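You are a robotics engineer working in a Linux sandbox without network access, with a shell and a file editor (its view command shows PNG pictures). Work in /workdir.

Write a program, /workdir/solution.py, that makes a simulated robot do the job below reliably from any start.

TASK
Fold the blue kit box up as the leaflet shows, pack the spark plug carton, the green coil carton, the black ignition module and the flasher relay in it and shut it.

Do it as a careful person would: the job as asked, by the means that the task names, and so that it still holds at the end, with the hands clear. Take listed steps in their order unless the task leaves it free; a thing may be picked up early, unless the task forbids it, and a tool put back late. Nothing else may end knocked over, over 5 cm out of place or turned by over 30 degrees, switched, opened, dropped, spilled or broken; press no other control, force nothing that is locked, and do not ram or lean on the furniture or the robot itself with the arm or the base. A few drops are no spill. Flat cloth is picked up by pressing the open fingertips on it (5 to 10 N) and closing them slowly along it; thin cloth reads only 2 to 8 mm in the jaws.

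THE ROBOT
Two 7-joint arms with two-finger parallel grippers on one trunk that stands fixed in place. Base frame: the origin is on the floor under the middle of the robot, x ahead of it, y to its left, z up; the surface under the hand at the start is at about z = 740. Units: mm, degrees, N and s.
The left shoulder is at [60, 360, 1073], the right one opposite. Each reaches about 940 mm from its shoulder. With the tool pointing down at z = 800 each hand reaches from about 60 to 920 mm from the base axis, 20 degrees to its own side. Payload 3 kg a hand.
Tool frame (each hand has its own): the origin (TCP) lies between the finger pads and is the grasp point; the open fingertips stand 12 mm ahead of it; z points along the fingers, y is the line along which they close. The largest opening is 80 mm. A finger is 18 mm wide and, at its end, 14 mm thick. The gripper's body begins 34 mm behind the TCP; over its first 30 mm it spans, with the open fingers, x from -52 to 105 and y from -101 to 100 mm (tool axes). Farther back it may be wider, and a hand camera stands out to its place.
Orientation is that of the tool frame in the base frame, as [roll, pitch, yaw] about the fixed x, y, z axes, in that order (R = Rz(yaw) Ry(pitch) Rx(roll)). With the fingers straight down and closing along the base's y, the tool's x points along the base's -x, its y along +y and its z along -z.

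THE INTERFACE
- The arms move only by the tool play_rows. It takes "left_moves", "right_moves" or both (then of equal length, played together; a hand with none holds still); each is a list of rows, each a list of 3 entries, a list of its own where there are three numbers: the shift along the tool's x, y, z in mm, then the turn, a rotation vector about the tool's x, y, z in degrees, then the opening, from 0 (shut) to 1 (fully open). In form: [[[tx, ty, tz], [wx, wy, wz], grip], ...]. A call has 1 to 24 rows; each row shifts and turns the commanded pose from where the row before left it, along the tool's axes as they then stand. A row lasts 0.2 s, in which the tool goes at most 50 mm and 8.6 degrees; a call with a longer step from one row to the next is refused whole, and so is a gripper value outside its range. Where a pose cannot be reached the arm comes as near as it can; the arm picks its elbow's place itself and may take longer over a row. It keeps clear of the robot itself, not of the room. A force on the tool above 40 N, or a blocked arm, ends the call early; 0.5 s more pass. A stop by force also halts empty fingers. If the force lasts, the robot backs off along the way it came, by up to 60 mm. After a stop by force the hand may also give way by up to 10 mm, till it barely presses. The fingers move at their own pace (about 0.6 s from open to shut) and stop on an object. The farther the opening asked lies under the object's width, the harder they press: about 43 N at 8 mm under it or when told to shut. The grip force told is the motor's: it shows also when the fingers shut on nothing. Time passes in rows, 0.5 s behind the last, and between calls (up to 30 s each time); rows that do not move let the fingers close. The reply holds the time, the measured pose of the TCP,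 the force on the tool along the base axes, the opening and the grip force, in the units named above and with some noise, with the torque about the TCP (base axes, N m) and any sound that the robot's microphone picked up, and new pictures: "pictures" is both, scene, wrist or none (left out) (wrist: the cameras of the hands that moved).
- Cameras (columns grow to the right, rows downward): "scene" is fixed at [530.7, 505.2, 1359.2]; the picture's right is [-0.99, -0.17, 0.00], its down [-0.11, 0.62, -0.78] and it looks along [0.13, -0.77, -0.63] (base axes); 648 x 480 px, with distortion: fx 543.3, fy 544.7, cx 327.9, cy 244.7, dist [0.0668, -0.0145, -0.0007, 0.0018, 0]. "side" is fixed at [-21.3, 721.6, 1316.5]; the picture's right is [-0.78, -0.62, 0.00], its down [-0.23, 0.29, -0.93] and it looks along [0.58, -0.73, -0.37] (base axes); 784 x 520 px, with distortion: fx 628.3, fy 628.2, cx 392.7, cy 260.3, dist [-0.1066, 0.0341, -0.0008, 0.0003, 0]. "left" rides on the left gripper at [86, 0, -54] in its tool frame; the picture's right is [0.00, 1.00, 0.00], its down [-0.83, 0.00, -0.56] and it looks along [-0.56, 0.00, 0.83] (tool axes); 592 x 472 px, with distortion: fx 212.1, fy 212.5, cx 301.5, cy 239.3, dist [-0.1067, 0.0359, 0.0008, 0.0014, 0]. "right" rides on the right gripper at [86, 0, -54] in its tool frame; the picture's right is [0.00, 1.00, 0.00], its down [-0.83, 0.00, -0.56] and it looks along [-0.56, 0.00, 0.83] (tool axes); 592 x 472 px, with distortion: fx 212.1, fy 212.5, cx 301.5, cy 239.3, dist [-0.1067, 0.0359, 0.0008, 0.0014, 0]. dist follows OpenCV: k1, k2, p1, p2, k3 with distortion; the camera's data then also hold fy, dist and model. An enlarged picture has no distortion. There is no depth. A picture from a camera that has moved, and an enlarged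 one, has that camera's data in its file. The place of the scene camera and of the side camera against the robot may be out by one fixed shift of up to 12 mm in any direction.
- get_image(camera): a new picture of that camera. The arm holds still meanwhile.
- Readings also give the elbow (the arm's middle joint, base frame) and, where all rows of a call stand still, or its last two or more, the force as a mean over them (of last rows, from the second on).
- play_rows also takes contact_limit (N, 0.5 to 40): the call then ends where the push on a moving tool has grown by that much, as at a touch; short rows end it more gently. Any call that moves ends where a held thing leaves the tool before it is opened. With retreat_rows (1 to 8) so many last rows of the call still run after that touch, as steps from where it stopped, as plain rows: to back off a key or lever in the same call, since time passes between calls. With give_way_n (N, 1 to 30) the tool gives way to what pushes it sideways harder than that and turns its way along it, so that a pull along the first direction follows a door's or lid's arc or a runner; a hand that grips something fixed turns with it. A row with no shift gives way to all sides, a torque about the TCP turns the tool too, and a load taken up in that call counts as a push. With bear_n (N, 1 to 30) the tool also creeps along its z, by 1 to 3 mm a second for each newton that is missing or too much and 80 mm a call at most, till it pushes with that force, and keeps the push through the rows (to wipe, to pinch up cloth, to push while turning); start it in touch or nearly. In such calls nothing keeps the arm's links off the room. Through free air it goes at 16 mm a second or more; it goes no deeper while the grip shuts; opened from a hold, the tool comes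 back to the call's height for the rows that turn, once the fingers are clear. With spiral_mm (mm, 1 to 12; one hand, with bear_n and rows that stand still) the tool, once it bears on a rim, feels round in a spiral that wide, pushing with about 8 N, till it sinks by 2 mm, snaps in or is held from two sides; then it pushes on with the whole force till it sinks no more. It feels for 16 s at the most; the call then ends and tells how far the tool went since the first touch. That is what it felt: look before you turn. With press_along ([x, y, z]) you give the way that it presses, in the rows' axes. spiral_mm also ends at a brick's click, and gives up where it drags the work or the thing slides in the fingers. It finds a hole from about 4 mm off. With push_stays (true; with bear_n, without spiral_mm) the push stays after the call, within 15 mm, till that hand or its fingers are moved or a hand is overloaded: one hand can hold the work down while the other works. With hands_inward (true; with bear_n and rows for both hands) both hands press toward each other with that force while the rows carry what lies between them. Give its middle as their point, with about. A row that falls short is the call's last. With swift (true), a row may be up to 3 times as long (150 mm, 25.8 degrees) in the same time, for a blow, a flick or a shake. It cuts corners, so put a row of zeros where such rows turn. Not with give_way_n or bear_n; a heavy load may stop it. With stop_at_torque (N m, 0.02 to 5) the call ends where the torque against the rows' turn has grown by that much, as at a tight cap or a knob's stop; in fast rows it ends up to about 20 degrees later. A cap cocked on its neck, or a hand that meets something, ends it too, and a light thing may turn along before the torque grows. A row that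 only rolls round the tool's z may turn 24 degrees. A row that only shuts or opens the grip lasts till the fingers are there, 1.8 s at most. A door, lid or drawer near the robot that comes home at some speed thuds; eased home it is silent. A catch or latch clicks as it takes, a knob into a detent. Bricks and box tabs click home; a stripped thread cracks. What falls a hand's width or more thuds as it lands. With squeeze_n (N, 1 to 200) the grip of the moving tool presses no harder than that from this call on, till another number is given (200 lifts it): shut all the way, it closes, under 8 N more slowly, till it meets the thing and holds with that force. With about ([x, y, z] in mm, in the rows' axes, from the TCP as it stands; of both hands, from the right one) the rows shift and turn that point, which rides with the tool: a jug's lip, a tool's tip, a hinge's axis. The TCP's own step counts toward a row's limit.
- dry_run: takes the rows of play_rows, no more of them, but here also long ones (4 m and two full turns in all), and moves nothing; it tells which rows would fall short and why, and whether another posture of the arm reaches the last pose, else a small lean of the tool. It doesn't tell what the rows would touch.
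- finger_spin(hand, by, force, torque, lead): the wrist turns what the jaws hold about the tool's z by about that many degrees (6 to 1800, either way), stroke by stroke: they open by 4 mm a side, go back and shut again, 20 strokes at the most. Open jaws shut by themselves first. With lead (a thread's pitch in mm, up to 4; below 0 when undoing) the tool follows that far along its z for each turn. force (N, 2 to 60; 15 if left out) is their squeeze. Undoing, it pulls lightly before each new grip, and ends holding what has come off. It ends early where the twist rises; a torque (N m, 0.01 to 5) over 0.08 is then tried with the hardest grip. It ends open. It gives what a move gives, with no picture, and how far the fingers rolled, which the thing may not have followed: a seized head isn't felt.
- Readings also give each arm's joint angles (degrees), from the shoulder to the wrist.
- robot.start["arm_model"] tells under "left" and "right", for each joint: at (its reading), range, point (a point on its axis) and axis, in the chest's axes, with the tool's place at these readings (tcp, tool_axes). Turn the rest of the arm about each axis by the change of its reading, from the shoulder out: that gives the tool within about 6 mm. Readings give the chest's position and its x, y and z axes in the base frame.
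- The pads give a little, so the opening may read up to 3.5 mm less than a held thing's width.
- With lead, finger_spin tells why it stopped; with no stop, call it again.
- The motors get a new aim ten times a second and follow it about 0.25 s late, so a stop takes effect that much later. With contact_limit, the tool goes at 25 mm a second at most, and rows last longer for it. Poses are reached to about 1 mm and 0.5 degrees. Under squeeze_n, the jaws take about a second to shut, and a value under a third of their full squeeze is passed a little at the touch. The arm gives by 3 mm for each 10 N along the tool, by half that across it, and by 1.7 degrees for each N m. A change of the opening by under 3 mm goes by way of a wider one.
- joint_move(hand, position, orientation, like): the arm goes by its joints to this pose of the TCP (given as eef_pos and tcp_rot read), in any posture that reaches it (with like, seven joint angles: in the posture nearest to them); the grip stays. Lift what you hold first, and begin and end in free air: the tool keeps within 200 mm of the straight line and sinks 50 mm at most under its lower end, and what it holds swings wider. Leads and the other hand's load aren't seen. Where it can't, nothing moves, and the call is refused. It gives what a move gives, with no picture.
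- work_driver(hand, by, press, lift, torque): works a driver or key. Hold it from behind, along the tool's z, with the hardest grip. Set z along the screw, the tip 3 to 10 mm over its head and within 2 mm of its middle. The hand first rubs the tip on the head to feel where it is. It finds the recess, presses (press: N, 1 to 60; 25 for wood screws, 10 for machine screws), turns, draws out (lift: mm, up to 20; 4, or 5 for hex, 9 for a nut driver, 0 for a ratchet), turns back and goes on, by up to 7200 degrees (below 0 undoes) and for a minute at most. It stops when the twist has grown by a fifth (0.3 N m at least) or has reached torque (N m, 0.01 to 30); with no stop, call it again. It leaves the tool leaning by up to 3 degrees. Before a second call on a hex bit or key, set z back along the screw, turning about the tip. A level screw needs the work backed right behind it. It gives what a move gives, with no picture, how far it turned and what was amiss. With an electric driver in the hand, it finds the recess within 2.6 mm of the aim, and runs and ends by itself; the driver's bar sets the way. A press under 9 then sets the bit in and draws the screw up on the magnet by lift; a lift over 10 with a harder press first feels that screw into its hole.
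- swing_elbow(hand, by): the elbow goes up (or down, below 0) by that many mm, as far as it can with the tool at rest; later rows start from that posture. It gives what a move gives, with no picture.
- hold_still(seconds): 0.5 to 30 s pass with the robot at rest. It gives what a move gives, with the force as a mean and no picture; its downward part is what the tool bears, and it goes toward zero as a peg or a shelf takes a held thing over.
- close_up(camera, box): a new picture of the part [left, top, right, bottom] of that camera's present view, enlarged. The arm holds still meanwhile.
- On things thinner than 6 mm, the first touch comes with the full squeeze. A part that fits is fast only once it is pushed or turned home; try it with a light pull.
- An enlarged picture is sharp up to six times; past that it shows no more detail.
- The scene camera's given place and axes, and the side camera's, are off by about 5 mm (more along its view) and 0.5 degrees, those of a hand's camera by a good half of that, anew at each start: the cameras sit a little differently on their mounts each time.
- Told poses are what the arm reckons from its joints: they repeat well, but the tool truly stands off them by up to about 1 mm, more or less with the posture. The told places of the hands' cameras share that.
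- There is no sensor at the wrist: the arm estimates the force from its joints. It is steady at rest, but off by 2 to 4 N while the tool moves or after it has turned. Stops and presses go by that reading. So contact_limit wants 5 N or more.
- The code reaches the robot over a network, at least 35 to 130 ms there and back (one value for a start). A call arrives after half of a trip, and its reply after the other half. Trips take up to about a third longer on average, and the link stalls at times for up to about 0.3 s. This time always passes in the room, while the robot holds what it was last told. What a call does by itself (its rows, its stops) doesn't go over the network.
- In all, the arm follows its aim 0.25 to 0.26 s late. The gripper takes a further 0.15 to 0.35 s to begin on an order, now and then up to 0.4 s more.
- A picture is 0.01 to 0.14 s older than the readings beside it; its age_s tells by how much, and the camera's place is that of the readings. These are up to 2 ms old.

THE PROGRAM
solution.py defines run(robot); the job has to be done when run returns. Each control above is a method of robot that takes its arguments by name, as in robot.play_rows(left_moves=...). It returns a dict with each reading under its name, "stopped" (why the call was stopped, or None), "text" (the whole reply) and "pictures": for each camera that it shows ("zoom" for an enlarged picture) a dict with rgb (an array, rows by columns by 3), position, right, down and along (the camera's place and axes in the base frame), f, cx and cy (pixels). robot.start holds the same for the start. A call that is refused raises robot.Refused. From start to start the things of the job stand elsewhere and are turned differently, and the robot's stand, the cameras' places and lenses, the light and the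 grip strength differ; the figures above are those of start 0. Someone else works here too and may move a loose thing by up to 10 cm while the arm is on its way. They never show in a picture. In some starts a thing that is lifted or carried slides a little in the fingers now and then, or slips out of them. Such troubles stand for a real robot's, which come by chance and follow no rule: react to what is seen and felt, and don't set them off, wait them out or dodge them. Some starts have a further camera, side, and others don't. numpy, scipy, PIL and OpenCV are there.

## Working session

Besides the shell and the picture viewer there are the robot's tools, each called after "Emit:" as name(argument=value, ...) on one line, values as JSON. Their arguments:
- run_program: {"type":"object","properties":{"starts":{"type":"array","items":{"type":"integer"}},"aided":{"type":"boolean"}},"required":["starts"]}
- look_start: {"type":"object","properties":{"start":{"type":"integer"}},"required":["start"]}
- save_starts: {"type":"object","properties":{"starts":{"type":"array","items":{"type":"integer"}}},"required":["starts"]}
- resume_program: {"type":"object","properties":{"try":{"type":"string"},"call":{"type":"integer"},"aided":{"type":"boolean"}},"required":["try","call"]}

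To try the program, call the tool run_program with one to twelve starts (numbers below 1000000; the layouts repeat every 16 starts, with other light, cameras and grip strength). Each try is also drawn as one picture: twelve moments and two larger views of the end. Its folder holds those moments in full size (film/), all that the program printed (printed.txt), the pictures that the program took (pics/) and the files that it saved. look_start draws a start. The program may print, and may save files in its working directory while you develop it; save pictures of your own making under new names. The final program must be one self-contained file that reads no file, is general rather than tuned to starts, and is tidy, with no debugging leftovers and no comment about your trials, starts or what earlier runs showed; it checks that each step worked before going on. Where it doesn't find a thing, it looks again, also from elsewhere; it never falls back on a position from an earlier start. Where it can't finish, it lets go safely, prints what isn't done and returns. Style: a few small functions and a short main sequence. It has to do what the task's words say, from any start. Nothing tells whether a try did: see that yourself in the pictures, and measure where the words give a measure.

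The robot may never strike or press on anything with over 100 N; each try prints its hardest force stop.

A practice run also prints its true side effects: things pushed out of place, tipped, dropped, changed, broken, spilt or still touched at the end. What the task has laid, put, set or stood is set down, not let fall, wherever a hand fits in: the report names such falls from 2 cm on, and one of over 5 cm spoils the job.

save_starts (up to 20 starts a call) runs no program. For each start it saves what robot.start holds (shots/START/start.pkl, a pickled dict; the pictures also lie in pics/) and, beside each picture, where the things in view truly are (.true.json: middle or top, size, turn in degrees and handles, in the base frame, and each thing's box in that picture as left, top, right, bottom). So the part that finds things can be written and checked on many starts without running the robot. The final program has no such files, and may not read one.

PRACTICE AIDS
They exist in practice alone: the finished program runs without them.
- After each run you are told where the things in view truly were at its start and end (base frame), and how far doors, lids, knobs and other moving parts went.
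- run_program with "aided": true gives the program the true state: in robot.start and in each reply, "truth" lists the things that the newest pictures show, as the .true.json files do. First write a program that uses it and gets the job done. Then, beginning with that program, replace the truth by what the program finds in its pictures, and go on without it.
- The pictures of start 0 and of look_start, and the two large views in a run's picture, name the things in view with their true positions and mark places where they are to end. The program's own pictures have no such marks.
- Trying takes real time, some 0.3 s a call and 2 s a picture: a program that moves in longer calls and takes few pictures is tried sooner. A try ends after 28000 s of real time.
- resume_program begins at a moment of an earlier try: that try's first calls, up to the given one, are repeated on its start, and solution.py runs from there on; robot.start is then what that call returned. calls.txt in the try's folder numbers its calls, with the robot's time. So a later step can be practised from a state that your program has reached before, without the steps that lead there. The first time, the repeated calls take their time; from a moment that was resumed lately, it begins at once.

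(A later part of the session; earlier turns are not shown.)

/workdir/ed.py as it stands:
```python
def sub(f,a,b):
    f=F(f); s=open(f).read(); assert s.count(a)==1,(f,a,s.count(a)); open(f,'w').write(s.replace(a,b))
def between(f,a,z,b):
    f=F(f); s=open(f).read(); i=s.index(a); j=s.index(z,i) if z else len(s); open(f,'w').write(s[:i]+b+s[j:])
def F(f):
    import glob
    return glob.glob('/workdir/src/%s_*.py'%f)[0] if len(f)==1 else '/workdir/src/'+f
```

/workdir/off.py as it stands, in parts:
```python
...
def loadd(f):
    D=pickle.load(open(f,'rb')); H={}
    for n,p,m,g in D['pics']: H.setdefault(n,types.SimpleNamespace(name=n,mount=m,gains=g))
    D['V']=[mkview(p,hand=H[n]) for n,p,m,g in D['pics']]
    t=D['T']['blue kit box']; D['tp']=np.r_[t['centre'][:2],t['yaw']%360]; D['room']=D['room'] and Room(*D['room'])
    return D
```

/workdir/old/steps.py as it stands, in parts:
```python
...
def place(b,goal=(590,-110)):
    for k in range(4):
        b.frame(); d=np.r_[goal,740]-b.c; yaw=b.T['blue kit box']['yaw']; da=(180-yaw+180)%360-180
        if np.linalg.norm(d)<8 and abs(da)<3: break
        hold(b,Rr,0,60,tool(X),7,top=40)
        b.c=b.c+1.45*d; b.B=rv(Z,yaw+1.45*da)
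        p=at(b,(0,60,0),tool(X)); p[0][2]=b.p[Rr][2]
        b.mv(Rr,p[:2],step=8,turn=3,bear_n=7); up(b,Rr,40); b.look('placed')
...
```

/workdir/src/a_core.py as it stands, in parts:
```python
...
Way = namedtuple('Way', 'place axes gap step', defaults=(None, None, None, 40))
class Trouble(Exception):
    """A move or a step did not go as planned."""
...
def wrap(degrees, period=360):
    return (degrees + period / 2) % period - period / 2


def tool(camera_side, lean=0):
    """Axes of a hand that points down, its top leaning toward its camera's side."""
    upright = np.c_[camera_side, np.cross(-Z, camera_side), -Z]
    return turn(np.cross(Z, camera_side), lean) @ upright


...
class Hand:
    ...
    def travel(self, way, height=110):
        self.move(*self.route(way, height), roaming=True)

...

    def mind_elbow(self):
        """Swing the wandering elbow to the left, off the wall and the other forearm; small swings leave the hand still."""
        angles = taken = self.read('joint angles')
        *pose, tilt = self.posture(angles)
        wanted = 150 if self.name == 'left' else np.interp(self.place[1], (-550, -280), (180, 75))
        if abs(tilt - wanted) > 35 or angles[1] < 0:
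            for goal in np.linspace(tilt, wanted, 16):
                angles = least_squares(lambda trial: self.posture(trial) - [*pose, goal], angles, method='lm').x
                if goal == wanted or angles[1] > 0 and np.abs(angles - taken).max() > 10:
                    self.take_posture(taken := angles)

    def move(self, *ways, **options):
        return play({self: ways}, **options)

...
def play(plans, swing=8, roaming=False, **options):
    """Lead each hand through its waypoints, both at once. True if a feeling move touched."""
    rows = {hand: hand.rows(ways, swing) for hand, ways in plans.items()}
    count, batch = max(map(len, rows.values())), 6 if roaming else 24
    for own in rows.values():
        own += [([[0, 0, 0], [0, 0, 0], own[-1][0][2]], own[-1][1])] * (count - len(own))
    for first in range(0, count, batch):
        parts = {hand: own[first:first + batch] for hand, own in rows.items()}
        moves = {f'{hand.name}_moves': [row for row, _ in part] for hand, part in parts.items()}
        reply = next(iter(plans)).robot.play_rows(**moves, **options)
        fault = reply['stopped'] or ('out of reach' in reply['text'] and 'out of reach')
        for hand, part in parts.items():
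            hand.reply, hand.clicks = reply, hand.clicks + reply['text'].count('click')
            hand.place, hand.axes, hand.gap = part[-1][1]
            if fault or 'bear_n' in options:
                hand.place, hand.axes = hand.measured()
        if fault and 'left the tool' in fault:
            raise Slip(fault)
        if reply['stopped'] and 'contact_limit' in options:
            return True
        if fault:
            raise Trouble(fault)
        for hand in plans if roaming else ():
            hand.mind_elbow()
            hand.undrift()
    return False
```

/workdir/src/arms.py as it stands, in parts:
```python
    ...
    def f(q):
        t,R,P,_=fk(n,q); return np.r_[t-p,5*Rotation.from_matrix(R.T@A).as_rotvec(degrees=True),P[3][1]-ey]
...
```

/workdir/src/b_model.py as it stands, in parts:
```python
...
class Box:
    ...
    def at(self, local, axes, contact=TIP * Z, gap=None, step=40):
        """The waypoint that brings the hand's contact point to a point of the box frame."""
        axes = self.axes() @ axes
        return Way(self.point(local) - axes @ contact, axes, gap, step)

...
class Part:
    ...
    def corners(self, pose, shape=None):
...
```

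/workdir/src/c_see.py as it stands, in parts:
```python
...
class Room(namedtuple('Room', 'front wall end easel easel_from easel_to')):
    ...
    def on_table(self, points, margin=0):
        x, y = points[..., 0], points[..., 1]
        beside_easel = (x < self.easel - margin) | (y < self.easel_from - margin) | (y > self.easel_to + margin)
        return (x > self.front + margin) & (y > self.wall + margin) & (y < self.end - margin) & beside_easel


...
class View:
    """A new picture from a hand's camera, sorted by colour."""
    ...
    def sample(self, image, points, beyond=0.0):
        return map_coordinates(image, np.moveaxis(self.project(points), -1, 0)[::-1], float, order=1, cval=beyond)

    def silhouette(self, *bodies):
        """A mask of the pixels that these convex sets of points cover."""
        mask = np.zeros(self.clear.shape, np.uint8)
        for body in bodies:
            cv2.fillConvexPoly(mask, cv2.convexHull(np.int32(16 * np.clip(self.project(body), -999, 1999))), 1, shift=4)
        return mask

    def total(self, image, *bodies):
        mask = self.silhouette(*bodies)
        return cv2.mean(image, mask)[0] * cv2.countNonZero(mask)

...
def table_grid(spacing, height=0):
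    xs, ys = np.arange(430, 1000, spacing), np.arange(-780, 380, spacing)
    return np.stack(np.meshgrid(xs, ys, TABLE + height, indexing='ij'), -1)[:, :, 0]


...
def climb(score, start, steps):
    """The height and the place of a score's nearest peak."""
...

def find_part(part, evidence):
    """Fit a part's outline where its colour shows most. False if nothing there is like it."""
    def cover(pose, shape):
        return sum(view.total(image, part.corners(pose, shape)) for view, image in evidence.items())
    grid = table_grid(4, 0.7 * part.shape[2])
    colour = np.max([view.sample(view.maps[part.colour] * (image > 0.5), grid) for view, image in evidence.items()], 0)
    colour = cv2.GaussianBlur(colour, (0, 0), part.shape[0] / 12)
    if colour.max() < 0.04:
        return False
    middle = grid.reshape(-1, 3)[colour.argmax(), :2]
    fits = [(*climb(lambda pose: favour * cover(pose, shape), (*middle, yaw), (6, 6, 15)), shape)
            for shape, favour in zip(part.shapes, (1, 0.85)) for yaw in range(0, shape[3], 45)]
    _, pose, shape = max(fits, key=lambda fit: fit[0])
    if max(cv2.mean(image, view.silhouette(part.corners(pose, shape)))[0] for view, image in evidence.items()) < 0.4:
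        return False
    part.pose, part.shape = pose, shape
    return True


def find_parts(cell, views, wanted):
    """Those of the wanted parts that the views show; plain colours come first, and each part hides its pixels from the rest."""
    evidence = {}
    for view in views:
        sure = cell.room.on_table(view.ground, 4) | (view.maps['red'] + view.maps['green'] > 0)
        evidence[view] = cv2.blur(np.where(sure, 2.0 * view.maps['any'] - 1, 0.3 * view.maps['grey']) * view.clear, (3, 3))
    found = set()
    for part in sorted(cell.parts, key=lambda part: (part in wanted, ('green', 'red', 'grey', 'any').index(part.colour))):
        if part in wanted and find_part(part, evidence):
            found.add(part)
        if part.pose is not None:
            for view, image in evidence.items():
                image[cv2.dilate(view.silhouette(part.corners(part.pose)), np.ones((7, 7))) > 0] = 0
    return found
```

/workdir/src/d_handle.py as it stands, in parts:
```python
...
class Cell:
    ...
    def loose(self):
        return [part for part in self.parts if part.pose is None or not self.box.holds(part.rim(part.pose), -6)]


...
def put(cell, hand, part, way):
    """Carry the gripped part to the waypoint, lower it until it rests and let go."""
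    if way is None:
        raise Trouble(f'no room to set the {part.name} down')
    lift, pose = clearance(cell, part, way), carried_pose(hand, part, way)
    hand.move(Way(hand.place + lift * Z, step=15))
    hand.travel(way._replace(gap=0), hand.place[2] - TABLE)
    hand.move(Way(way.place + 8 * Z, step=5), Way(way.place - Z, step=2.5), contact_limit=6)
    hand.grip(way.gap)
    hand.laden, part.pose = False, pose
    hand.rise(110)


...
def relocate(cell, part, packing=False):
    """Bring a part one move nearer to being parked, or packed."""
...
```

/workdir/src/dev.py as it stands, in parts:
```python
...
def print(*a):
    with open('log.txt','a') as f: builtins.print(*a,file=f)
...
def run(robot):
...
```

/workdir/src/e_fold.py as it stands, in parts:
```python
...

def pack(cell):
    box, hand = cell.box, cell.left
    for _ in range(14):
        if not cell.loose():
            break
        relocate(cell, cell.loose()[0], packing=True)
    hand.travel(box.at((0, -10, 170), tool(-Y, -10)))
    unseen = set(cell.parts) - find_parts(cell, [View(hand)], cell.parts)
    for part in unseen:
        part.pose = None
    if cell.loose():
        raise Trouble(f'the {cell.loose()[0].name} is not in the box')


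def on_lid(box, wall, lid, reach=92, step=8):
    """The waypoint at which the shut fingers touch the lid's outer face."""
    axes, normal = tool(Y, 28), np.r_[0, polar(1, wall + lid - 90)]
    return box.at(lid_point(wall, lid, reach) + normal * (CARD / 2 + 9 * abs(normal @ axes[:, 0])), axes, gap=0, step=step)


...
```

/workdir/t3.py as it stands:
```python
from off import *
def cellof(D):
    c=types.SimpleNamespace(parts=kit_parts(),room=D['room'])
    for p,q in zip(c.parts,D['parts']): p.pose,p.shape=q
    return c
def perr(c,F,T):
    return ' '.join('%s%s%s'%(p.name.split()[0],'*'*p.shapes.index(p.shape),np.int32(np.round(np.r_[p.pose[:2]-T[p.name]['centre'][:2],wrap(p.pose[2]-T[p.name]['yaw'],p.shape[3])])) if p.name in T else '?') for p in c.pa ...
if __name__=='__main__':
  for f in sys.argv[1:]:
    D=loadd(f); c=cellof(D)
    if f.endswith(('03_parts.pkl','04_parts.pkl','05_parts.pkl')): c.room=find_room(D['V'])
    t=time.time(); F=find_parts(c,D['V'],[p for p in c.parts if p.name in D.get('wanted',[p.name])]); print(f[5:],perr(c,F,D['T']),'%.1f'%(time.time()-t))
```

View /workdir/pics/a.png

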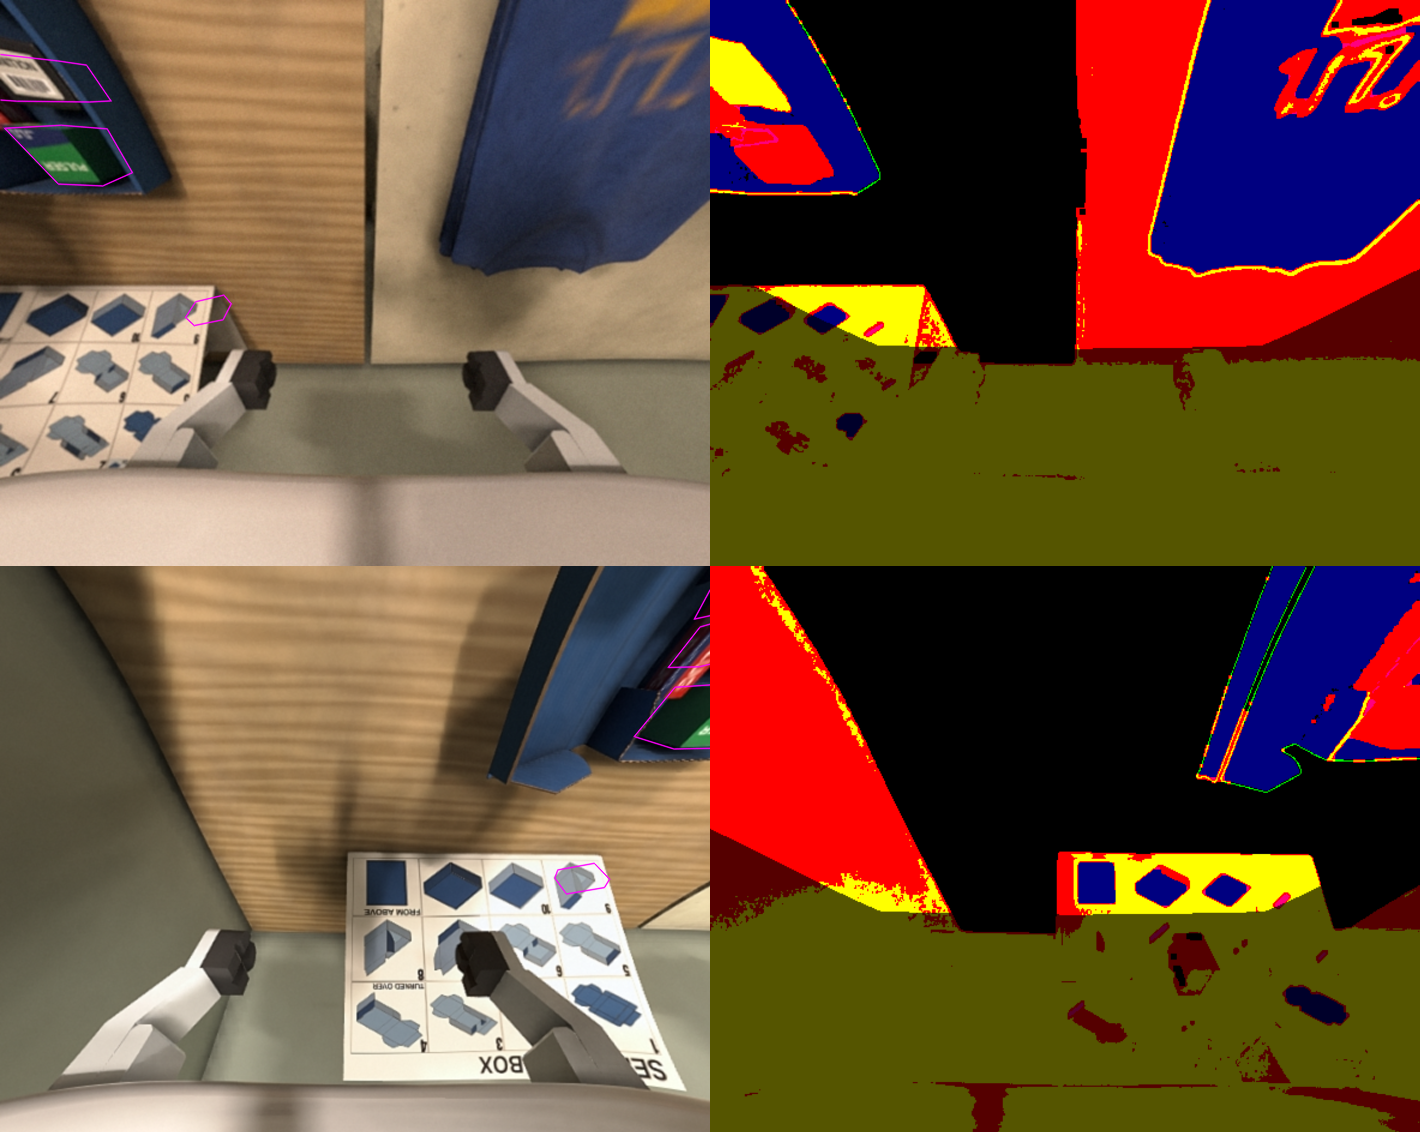

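```bash
cd /workdir && cat > t8.py <<'E'
from t3 import *
from multiprocessing import Pool
def one(f):
    try:
        D=loadd(f); c=cellof(D)
        W=[p for p in c.parts if p.name in D.get('wanted',[p.name])]
        F=find_parts(c,D['V'],W); o=[]
        for p in W:
            t=D['T'].get(p.name)
            if p in F and t: o.append((f[5:-10],p.name,len(D['V']),np.linalg.norm(p.pose[:2]-t['centre'][:2]),abs(wrap(p.pose[2]-t['yaw'],p.shape[3])),p.shapes.index(p.shape)))
            elif p not in F and len(D['V'])>1: o.append((f[5:-10],p.name,2,-1,0,0))
        return o
    except Exception as e: return []
if __name__=='__main__':
    cv2.setNumThreads(0)
    R=sum(Pool(4).map(one,sys.argv[1:]),[])
    for n in sorted({r[1] for r in R}):
        for k in (1,2):
            e=np.array([r[3:5] for r in R if r[1]==n and r[2]==k and r[3]>=0]); print(n,k,len(e),'median',np.median(e,0),'p90',np.percentile(e,90,0))
    print([(r[0],r[1][:5],r[2],round(r[3]),round(r[4]),r[5]) for r in R if r[3]<0 or r[3]>14 or r[4]>12 or r[5]])
E
nproc; ls runs/*/d*_parts.pkl | wc -l; time OMP_NUM_THREADS=1 python3 t8.py runs/079*/d*_parts.pkl
python3 - <<'E'
from ed import *
between('c','def find_part(','def find_parts','''def find_part(part, evidence, room):
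    """Fit a part's outline where its colour shows most. False if nothing there is like it."""
    def cover(pose, shape):
        return sum(view.total(image, part.corners(pose, shape)) for view, image in likeness.items())
    likeness = {view: np.minimum(image, 0.35 + cv2.dilate(view.maps[part.colour], np.ones((11, 11))))
                for view, image in evidence.items()}
    grid = table_grid(4, 0.7 * part.shape[2])
    colour = np.max([view.sample(view.maps[part.colour] * (image > 0.5), grid) for view, image in evidence.items()], 0)
    colour = cv2.GaussianBlur(colour, (0, 0), part.shape[0] / 12)
    if colour.max() < 0.04:
        return False
    middle = grid.reshape(-1, 3)[colour.argmax(), :2]
    fits = [(*climb(lambda pose: favour * cover(pose, shape), (*middle, yaw), (6, 6, 15)), shape)
            for shape, favour in zip(part.shapes, (1, 0.85)) for yaw in range(0, shape[3], 45)]
    _, pose, shape = max(fits, key=lambda fit: fit[0])
    if max(view.mean(image, part.corners(pose, shape)) for view, image in evidence.items()) < 0.4 or not room.on_table(pose, -15):
        return False
    part.pose, part.shape = pose, shape
    return True


''')
sub('c',"find_part(part, evidence):\n            found","find_part(part, evidence, cell.room):\n            found")
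sub('c',"""    def total(self, image, *bodies):
""","""    def mean(self, image, body):
        return cv2.mean(image, self.silhouette(body))[0]

    def total(self, image, *bodies):
""")
between('e','def pack(','def on_lid','''def pack(cell):
    for _ in range(14):
        if cell.loose():
            relocate(cell, cell.loose()[0], packing=True)
    cell.left.travel(cell.box.at((0, -10, 170), tool(-Y, -10)))
    view = View(cell.left)
    for part in cell.parts:
        if part in cell.loose() or view.mean(view.maps['any'], part.corners(part.pose)) < 0.35:
            part.pose = None
            raise Trouble(f'the {part.name} is not in the box')


''')
E
time OMP_NUM_THREADS=1 python3 t8.py runs/079*/d*_parts.pkl
```

```text
2
163
coil carton 1 13 median [2.2 0.5] p90 [4.18 2.25]
coil carton 2 77 median [3.42 1.5 ] p90 [7.89 5.  ]
flasher relay 1 10 median [2.32 3.62] p90 [12.17  8.8 ]
flasher relay 2 70 median [2.91 4.38] p90 [6.19 6.75]
ignition module 1 11 median [3.16 1.  ] p90 [6.02 5.  ]
ignition module 2 69 median [4.61 1.  ] p90 [9.06 6.5 ]
spark plug carton 1 10 median [3.07 0.75] p90 [ 9.68 11.55]
spark plug carton 2 66 median [2.71 0.  ] p90 [7.09 1.  ]
[('079_start1/d0668', 'spark', 1, 50, 86, 0), ('079_start1/d0668', 'ignit', 1, 73, 80, 0), ('079_start1/d0668', 'flash', 1, 65, 32, 1), ('079_start1/d0675', 'ignit', 2, -1, 0, 0), ('079_start1/d0678', 'ignit', 2, 307, 16, 1), ('079_start2/d0035', 'ignit', 2, 9, 16, 0)]
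coil carton 1 13 median [2.16 0.5 ] p90 [4.18 2.25]
coil carton 2 77 median [3.42 1.5 ] p90 [7.89 5.  ]
flasher relay 1 10 median [2.32 3.62] p90 [ 6.59 11.57]
flasher relay 2 70 median [2.91 4.38] p90 [6.19 6.75]
ignition module 1 11 median [3.14 1.  ] p90 [6.  2.5]
ignition module 2 68 median [4.46 1.  ] p90 [8.55 5.28]
spark plug carton 1 10 median [2.82 0.75] p90 [5.01 3.3 ]
spark plug carton 2 66 median [2.71 0.  ] p90 [7.09 1.  ]
[('079_start1/d0668', 'flash', 1, 9, 60, 1), ('079_start1/d0675', 'ignit', 2, -1, 0, 0), ('079_start1/d0678', 'ignit', 2, -1, 0, 0), ('079_start2/d0035', 'ignit', 2, 9, 16, 0)]
real	0m48.998s
user	1m32.779s
sys	0m2.308s

real	0m46.993s
user	1m30.072s
sys	0m1.893s
```

```bash
cd /workdir && python3 - <<'E'
from ed import *
sub('d',"""    hand.move(Way(way.place + 8 * Z, step=5), Way""","""    hand.move(Way(way.place + min(lift, 60) * Z, step=25))
    hand.move(Way(way.place + 8 * Z, step=5), Way""")
E
for s in 0 1 2 5; do awk '$5<25{print FILENAME, prev; print FILENAME, $0} {prev=$0}' runs/079_start$s/arms.txt | tr -s ' ' | awk -F']' '{print substr($1,15,1) substr($1,25,32) $4 "]" $5 "]" $6}'; done | head -40
```

```text
0 62 261 hand/plate door 137 j [5 [ 571 -283 924] [ 163 -274 1371] [ 72 13 -63 135 20 35 -6
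0 63 410 hand/hand door 1 p [583  [ 582 -419 1000] [ 125 -410 1388] [ 69 -8 -76 134 -10 40 0
0 75 262 hand/plate door 138 j [5 [ 583 -292 925] [ 172 -274 1367] [ 67 15 -59 133 20 36 -7
0 76 410 hand/hand door 5 p [583  [ 582 -420 1000] [ 126 -407 1389] [ 67 -7 -74 134 -9 39 0
1 103 261 hand/plate door 137 j [ [ 578 -287 925] [ 167 -275 1369] [ 69 14 -61 134 20 36 -6
1 104 411 hand/hand door 3 p [ 58 [ 582 -420 1000] [ 126 -409 1389] [ 68 -7 -75 134 -10 40 0
1 116 260 hand/plate door 140 j [ [ 584 -292 925] [ 172 -272 1367] [ 67 15 -59 133 21 36 -8
1 117 409 hand/hand door 5 p [583 [ 583 -419 999] [ 127 -407 1389] [ 68 -7 -75 134 -9 39 0
1 660 244 hand/plate door 160 p [ [ 608 -279 932] [ 183 -252 1356] [ 66 19 -58 127 25 39 -9
1 661 410 hand/hand door 2 p [ 58 [ 581 -421 999] [ 125 -410 1389] [ 67 -7 -74 134 -10 39 0
2 209 221 hand/plate door 158 j [ [ 531 -213 900] [ 148 -254 1369] [ 82 14 -62 139 19 33 64
2 210 361 hand/hand door 13 p [58 [ 570 -367 975] [ 134 -399 1389] [ 76 -7 -77 137 -12 37 22
5 110 263 hand/plate door 138 j [ [ 577 -291 924] [ 168 -274 1369] [ 70 14 -62 134 21 36 -7
5 111 409 hand/hand door -2 p [ 5 [ 582 -420 1000] [ 126 -413 1387] [ 70 -8 -77 134 -11 40 1
5 191 228 hand/plate door 140 j [ [ 531 -213 900] [ 153 -271 1373] [ 76 11 -57 140 20 32 -57
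5 192 362 hand/hand door 20 p [58 [ 570 -367 975] [ 134 -391 1389] [ 74 -5 -75 137 -7 37 -11
```

```bash
cd /workdir && python3 - <<'E'
from ed import *
sub('a',"def mind_elbow(self):","def mind_elbow(self, bound_for):")
sub('a',"np.interp(self.place[1], (-550","np.interp(min(self.place[1], bound_for[1]), (-550")
sub('a',"""        for hand in plans if roaming else ():
            hand.mind_elbow()
""","""        for hand, ways in plans.items() if roaming else ():
            hand.mind_elbow(ways[-1].place)
""")
E
./mk 0 99 "" 4; timeout 500 python3 fake.py 2>&1 | tail -5
```

```text
           ~~~^^^
  File "all", line 1205, in run
  File "all", line 1194, in attempt
  File "all", line 1115, in pack
AttributeError: 'NoneType' object has no attribute 'mean'
```

```bash
cd /workdir && cat fake.py
```

```text
# smoke test of all motion code with a fake robot and fake sight
import glob,pickle,types
exec(compile(''.join(open(f).read() for f in sorted(glob.glob('/workdir/src/[a-f]_*.py'))),'all','exec'))
class R:
    class Refused(Exception): pass
    def __init__(s): s.start=pickle.load(open('/workdir/shots/9/start.pkl','rb')); s.r=dict(s.start); s.n=0
    def play_rows(s,**k):
        s.r=dict(s.r,stopped=None,text='click click'); s.n+=1
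        for h in ('left','right'):
            p=np.array(s.r[h+'_eef_pos']); A=Rotation.from_euler('xyz',s.r[h+'_tcp_rot'],degrees=True).as_matrix()
            for t,w,g in k.get(h+'_moves',[]):
                assert np.linalg.norm(t)<=50 and np.linalg.norm(w)<=8.6 and 0<=g<=1,(t,w,g)
                p=p+A@t; A=A@turn(w,1); near=[q.shape[1] for q in CELL.parts if q.pose is not None and np.linalg.norm(q.pose[:2]-p[:2])<5]; s.r[h+'_width']=max([g*80]+near+[s.r[h+'_width']]*getattr(CELL,h).laden)
            s.r[h+'_eef_pos']=p; s.r[h+'_tcp_rot']=Rotation.from_matrix(A).as_euler('xyz',degrees=True)
        return s.r
    def __getattr__(s,k): return lambda **kw: dict(s.r,text='')
View=lambda h:None
find_room=lambda v:Room(499,-636,267,863,-514,-44)
def track(b,v,*c):
    if not hasattr(b,'seen'): b.seen=1; b.pose=np.array([667,-218,-6.])
def find_parts(c,v,w):
    for p,q in zip(c.parts,((727,-511,68),(673,182,52),(547,131,0),(570,-546,-5))):
        if p.pose is None: p.pose=np.array(q,float)
    return set(w)
fit_mount=lambda *a:None; astray=lambda *a:False
_C=Cell
def Cell(r):
    global CELL; CELL=_C(r); return CELL
r=R(); run(r); print(r.n,CELL.box.pose,[np.round(p.pose) for p in CELL.parts])
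```

```bash
cd /workdir && sed -i "s/^View=lambda h:None/View=lambda h:types.SimpleNamespace(mean=lambda *a:1,maps={'any':0})/" fake.py && timeout 500 python3 fake.py 2>&1 | tail -5; cat > ls_ <<'E'
#!/bin/bash
# short summary of last run(s): troubles and last box line
n=${1:-$(ls /workdir/runs|tail -1|cut -c1-3)}; for d in /workdir/runs/${n}_*; do echo "== ${d##*/}" $(grep STEP $d/log.txt | awk '{printf "%s:%s ",$2,$4}') $(grep END $d/log.txt) clicks $(grep -o click $d/log.txt | wc -l) picks $(grep -c ' pick ' $d/log.txt); grep -E 'TROUBLE|REFUSED|Error|CLOSE #[0-9]+ (-|[0-7] )|door (-|[0-9]$)' $d/log.txt | sed -E 's/stopped in row [0-9]+//; s/the force on the tool passed its limit at//; s/\(the readings are from after the stop\)//; s/; the commanded pose is now the me[a-z ]*//; s/, [0-9]+\)//g; s/[(\x27]//g' | cut -c1-170; grep ' box ' $d/log.txt | tail -1 | grep -oE '(BW|lid|flap|NWG|FWG)=[^ ]*' | tr '\n' ' '; echo; done
E
chmod +x ls_; ./ls_ 079 | head -12
```

```text
367 [ 590. -110.  180.] [array([ 582., -154.,   -0.]), array([587., -92., -90.]), array([536., -91.,  60.]), array([ 642., -105.,   90.])]
== 079_start0 0:#0 1:#79 2:#120 3:#182 4:#231 clicks 0 picks 2
    CLOSE #63 410 hand/hand door 1
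    CLOSE #76 410 hand/hand door 5
  TROUBLE #275  left hand):  40 N [fold_front, grip, move, play]
  TROUBLE #303  left hand):  43 N [fold_front, roll_front, move, play]
  TROUBLE #331  left hand):  43 N [fold_front, roll_front, move, play]
  TROUBLE #359  left hand):  40 N [fold_front, roll_front, move, play]

== 079_start1 0:#0 1:#120 2:#161 3:#210 4:#260 5:#314 6:#350 7:#423 8:#448 clicks 2 picks 13
  TROUBLE #64  left hand): the held thing left the tool[slide_blank, clear_table, relocate, g]
    CLOSE #104 411 hand/hand door 3
    CLOSE #117 409 hand/hand door 5
```

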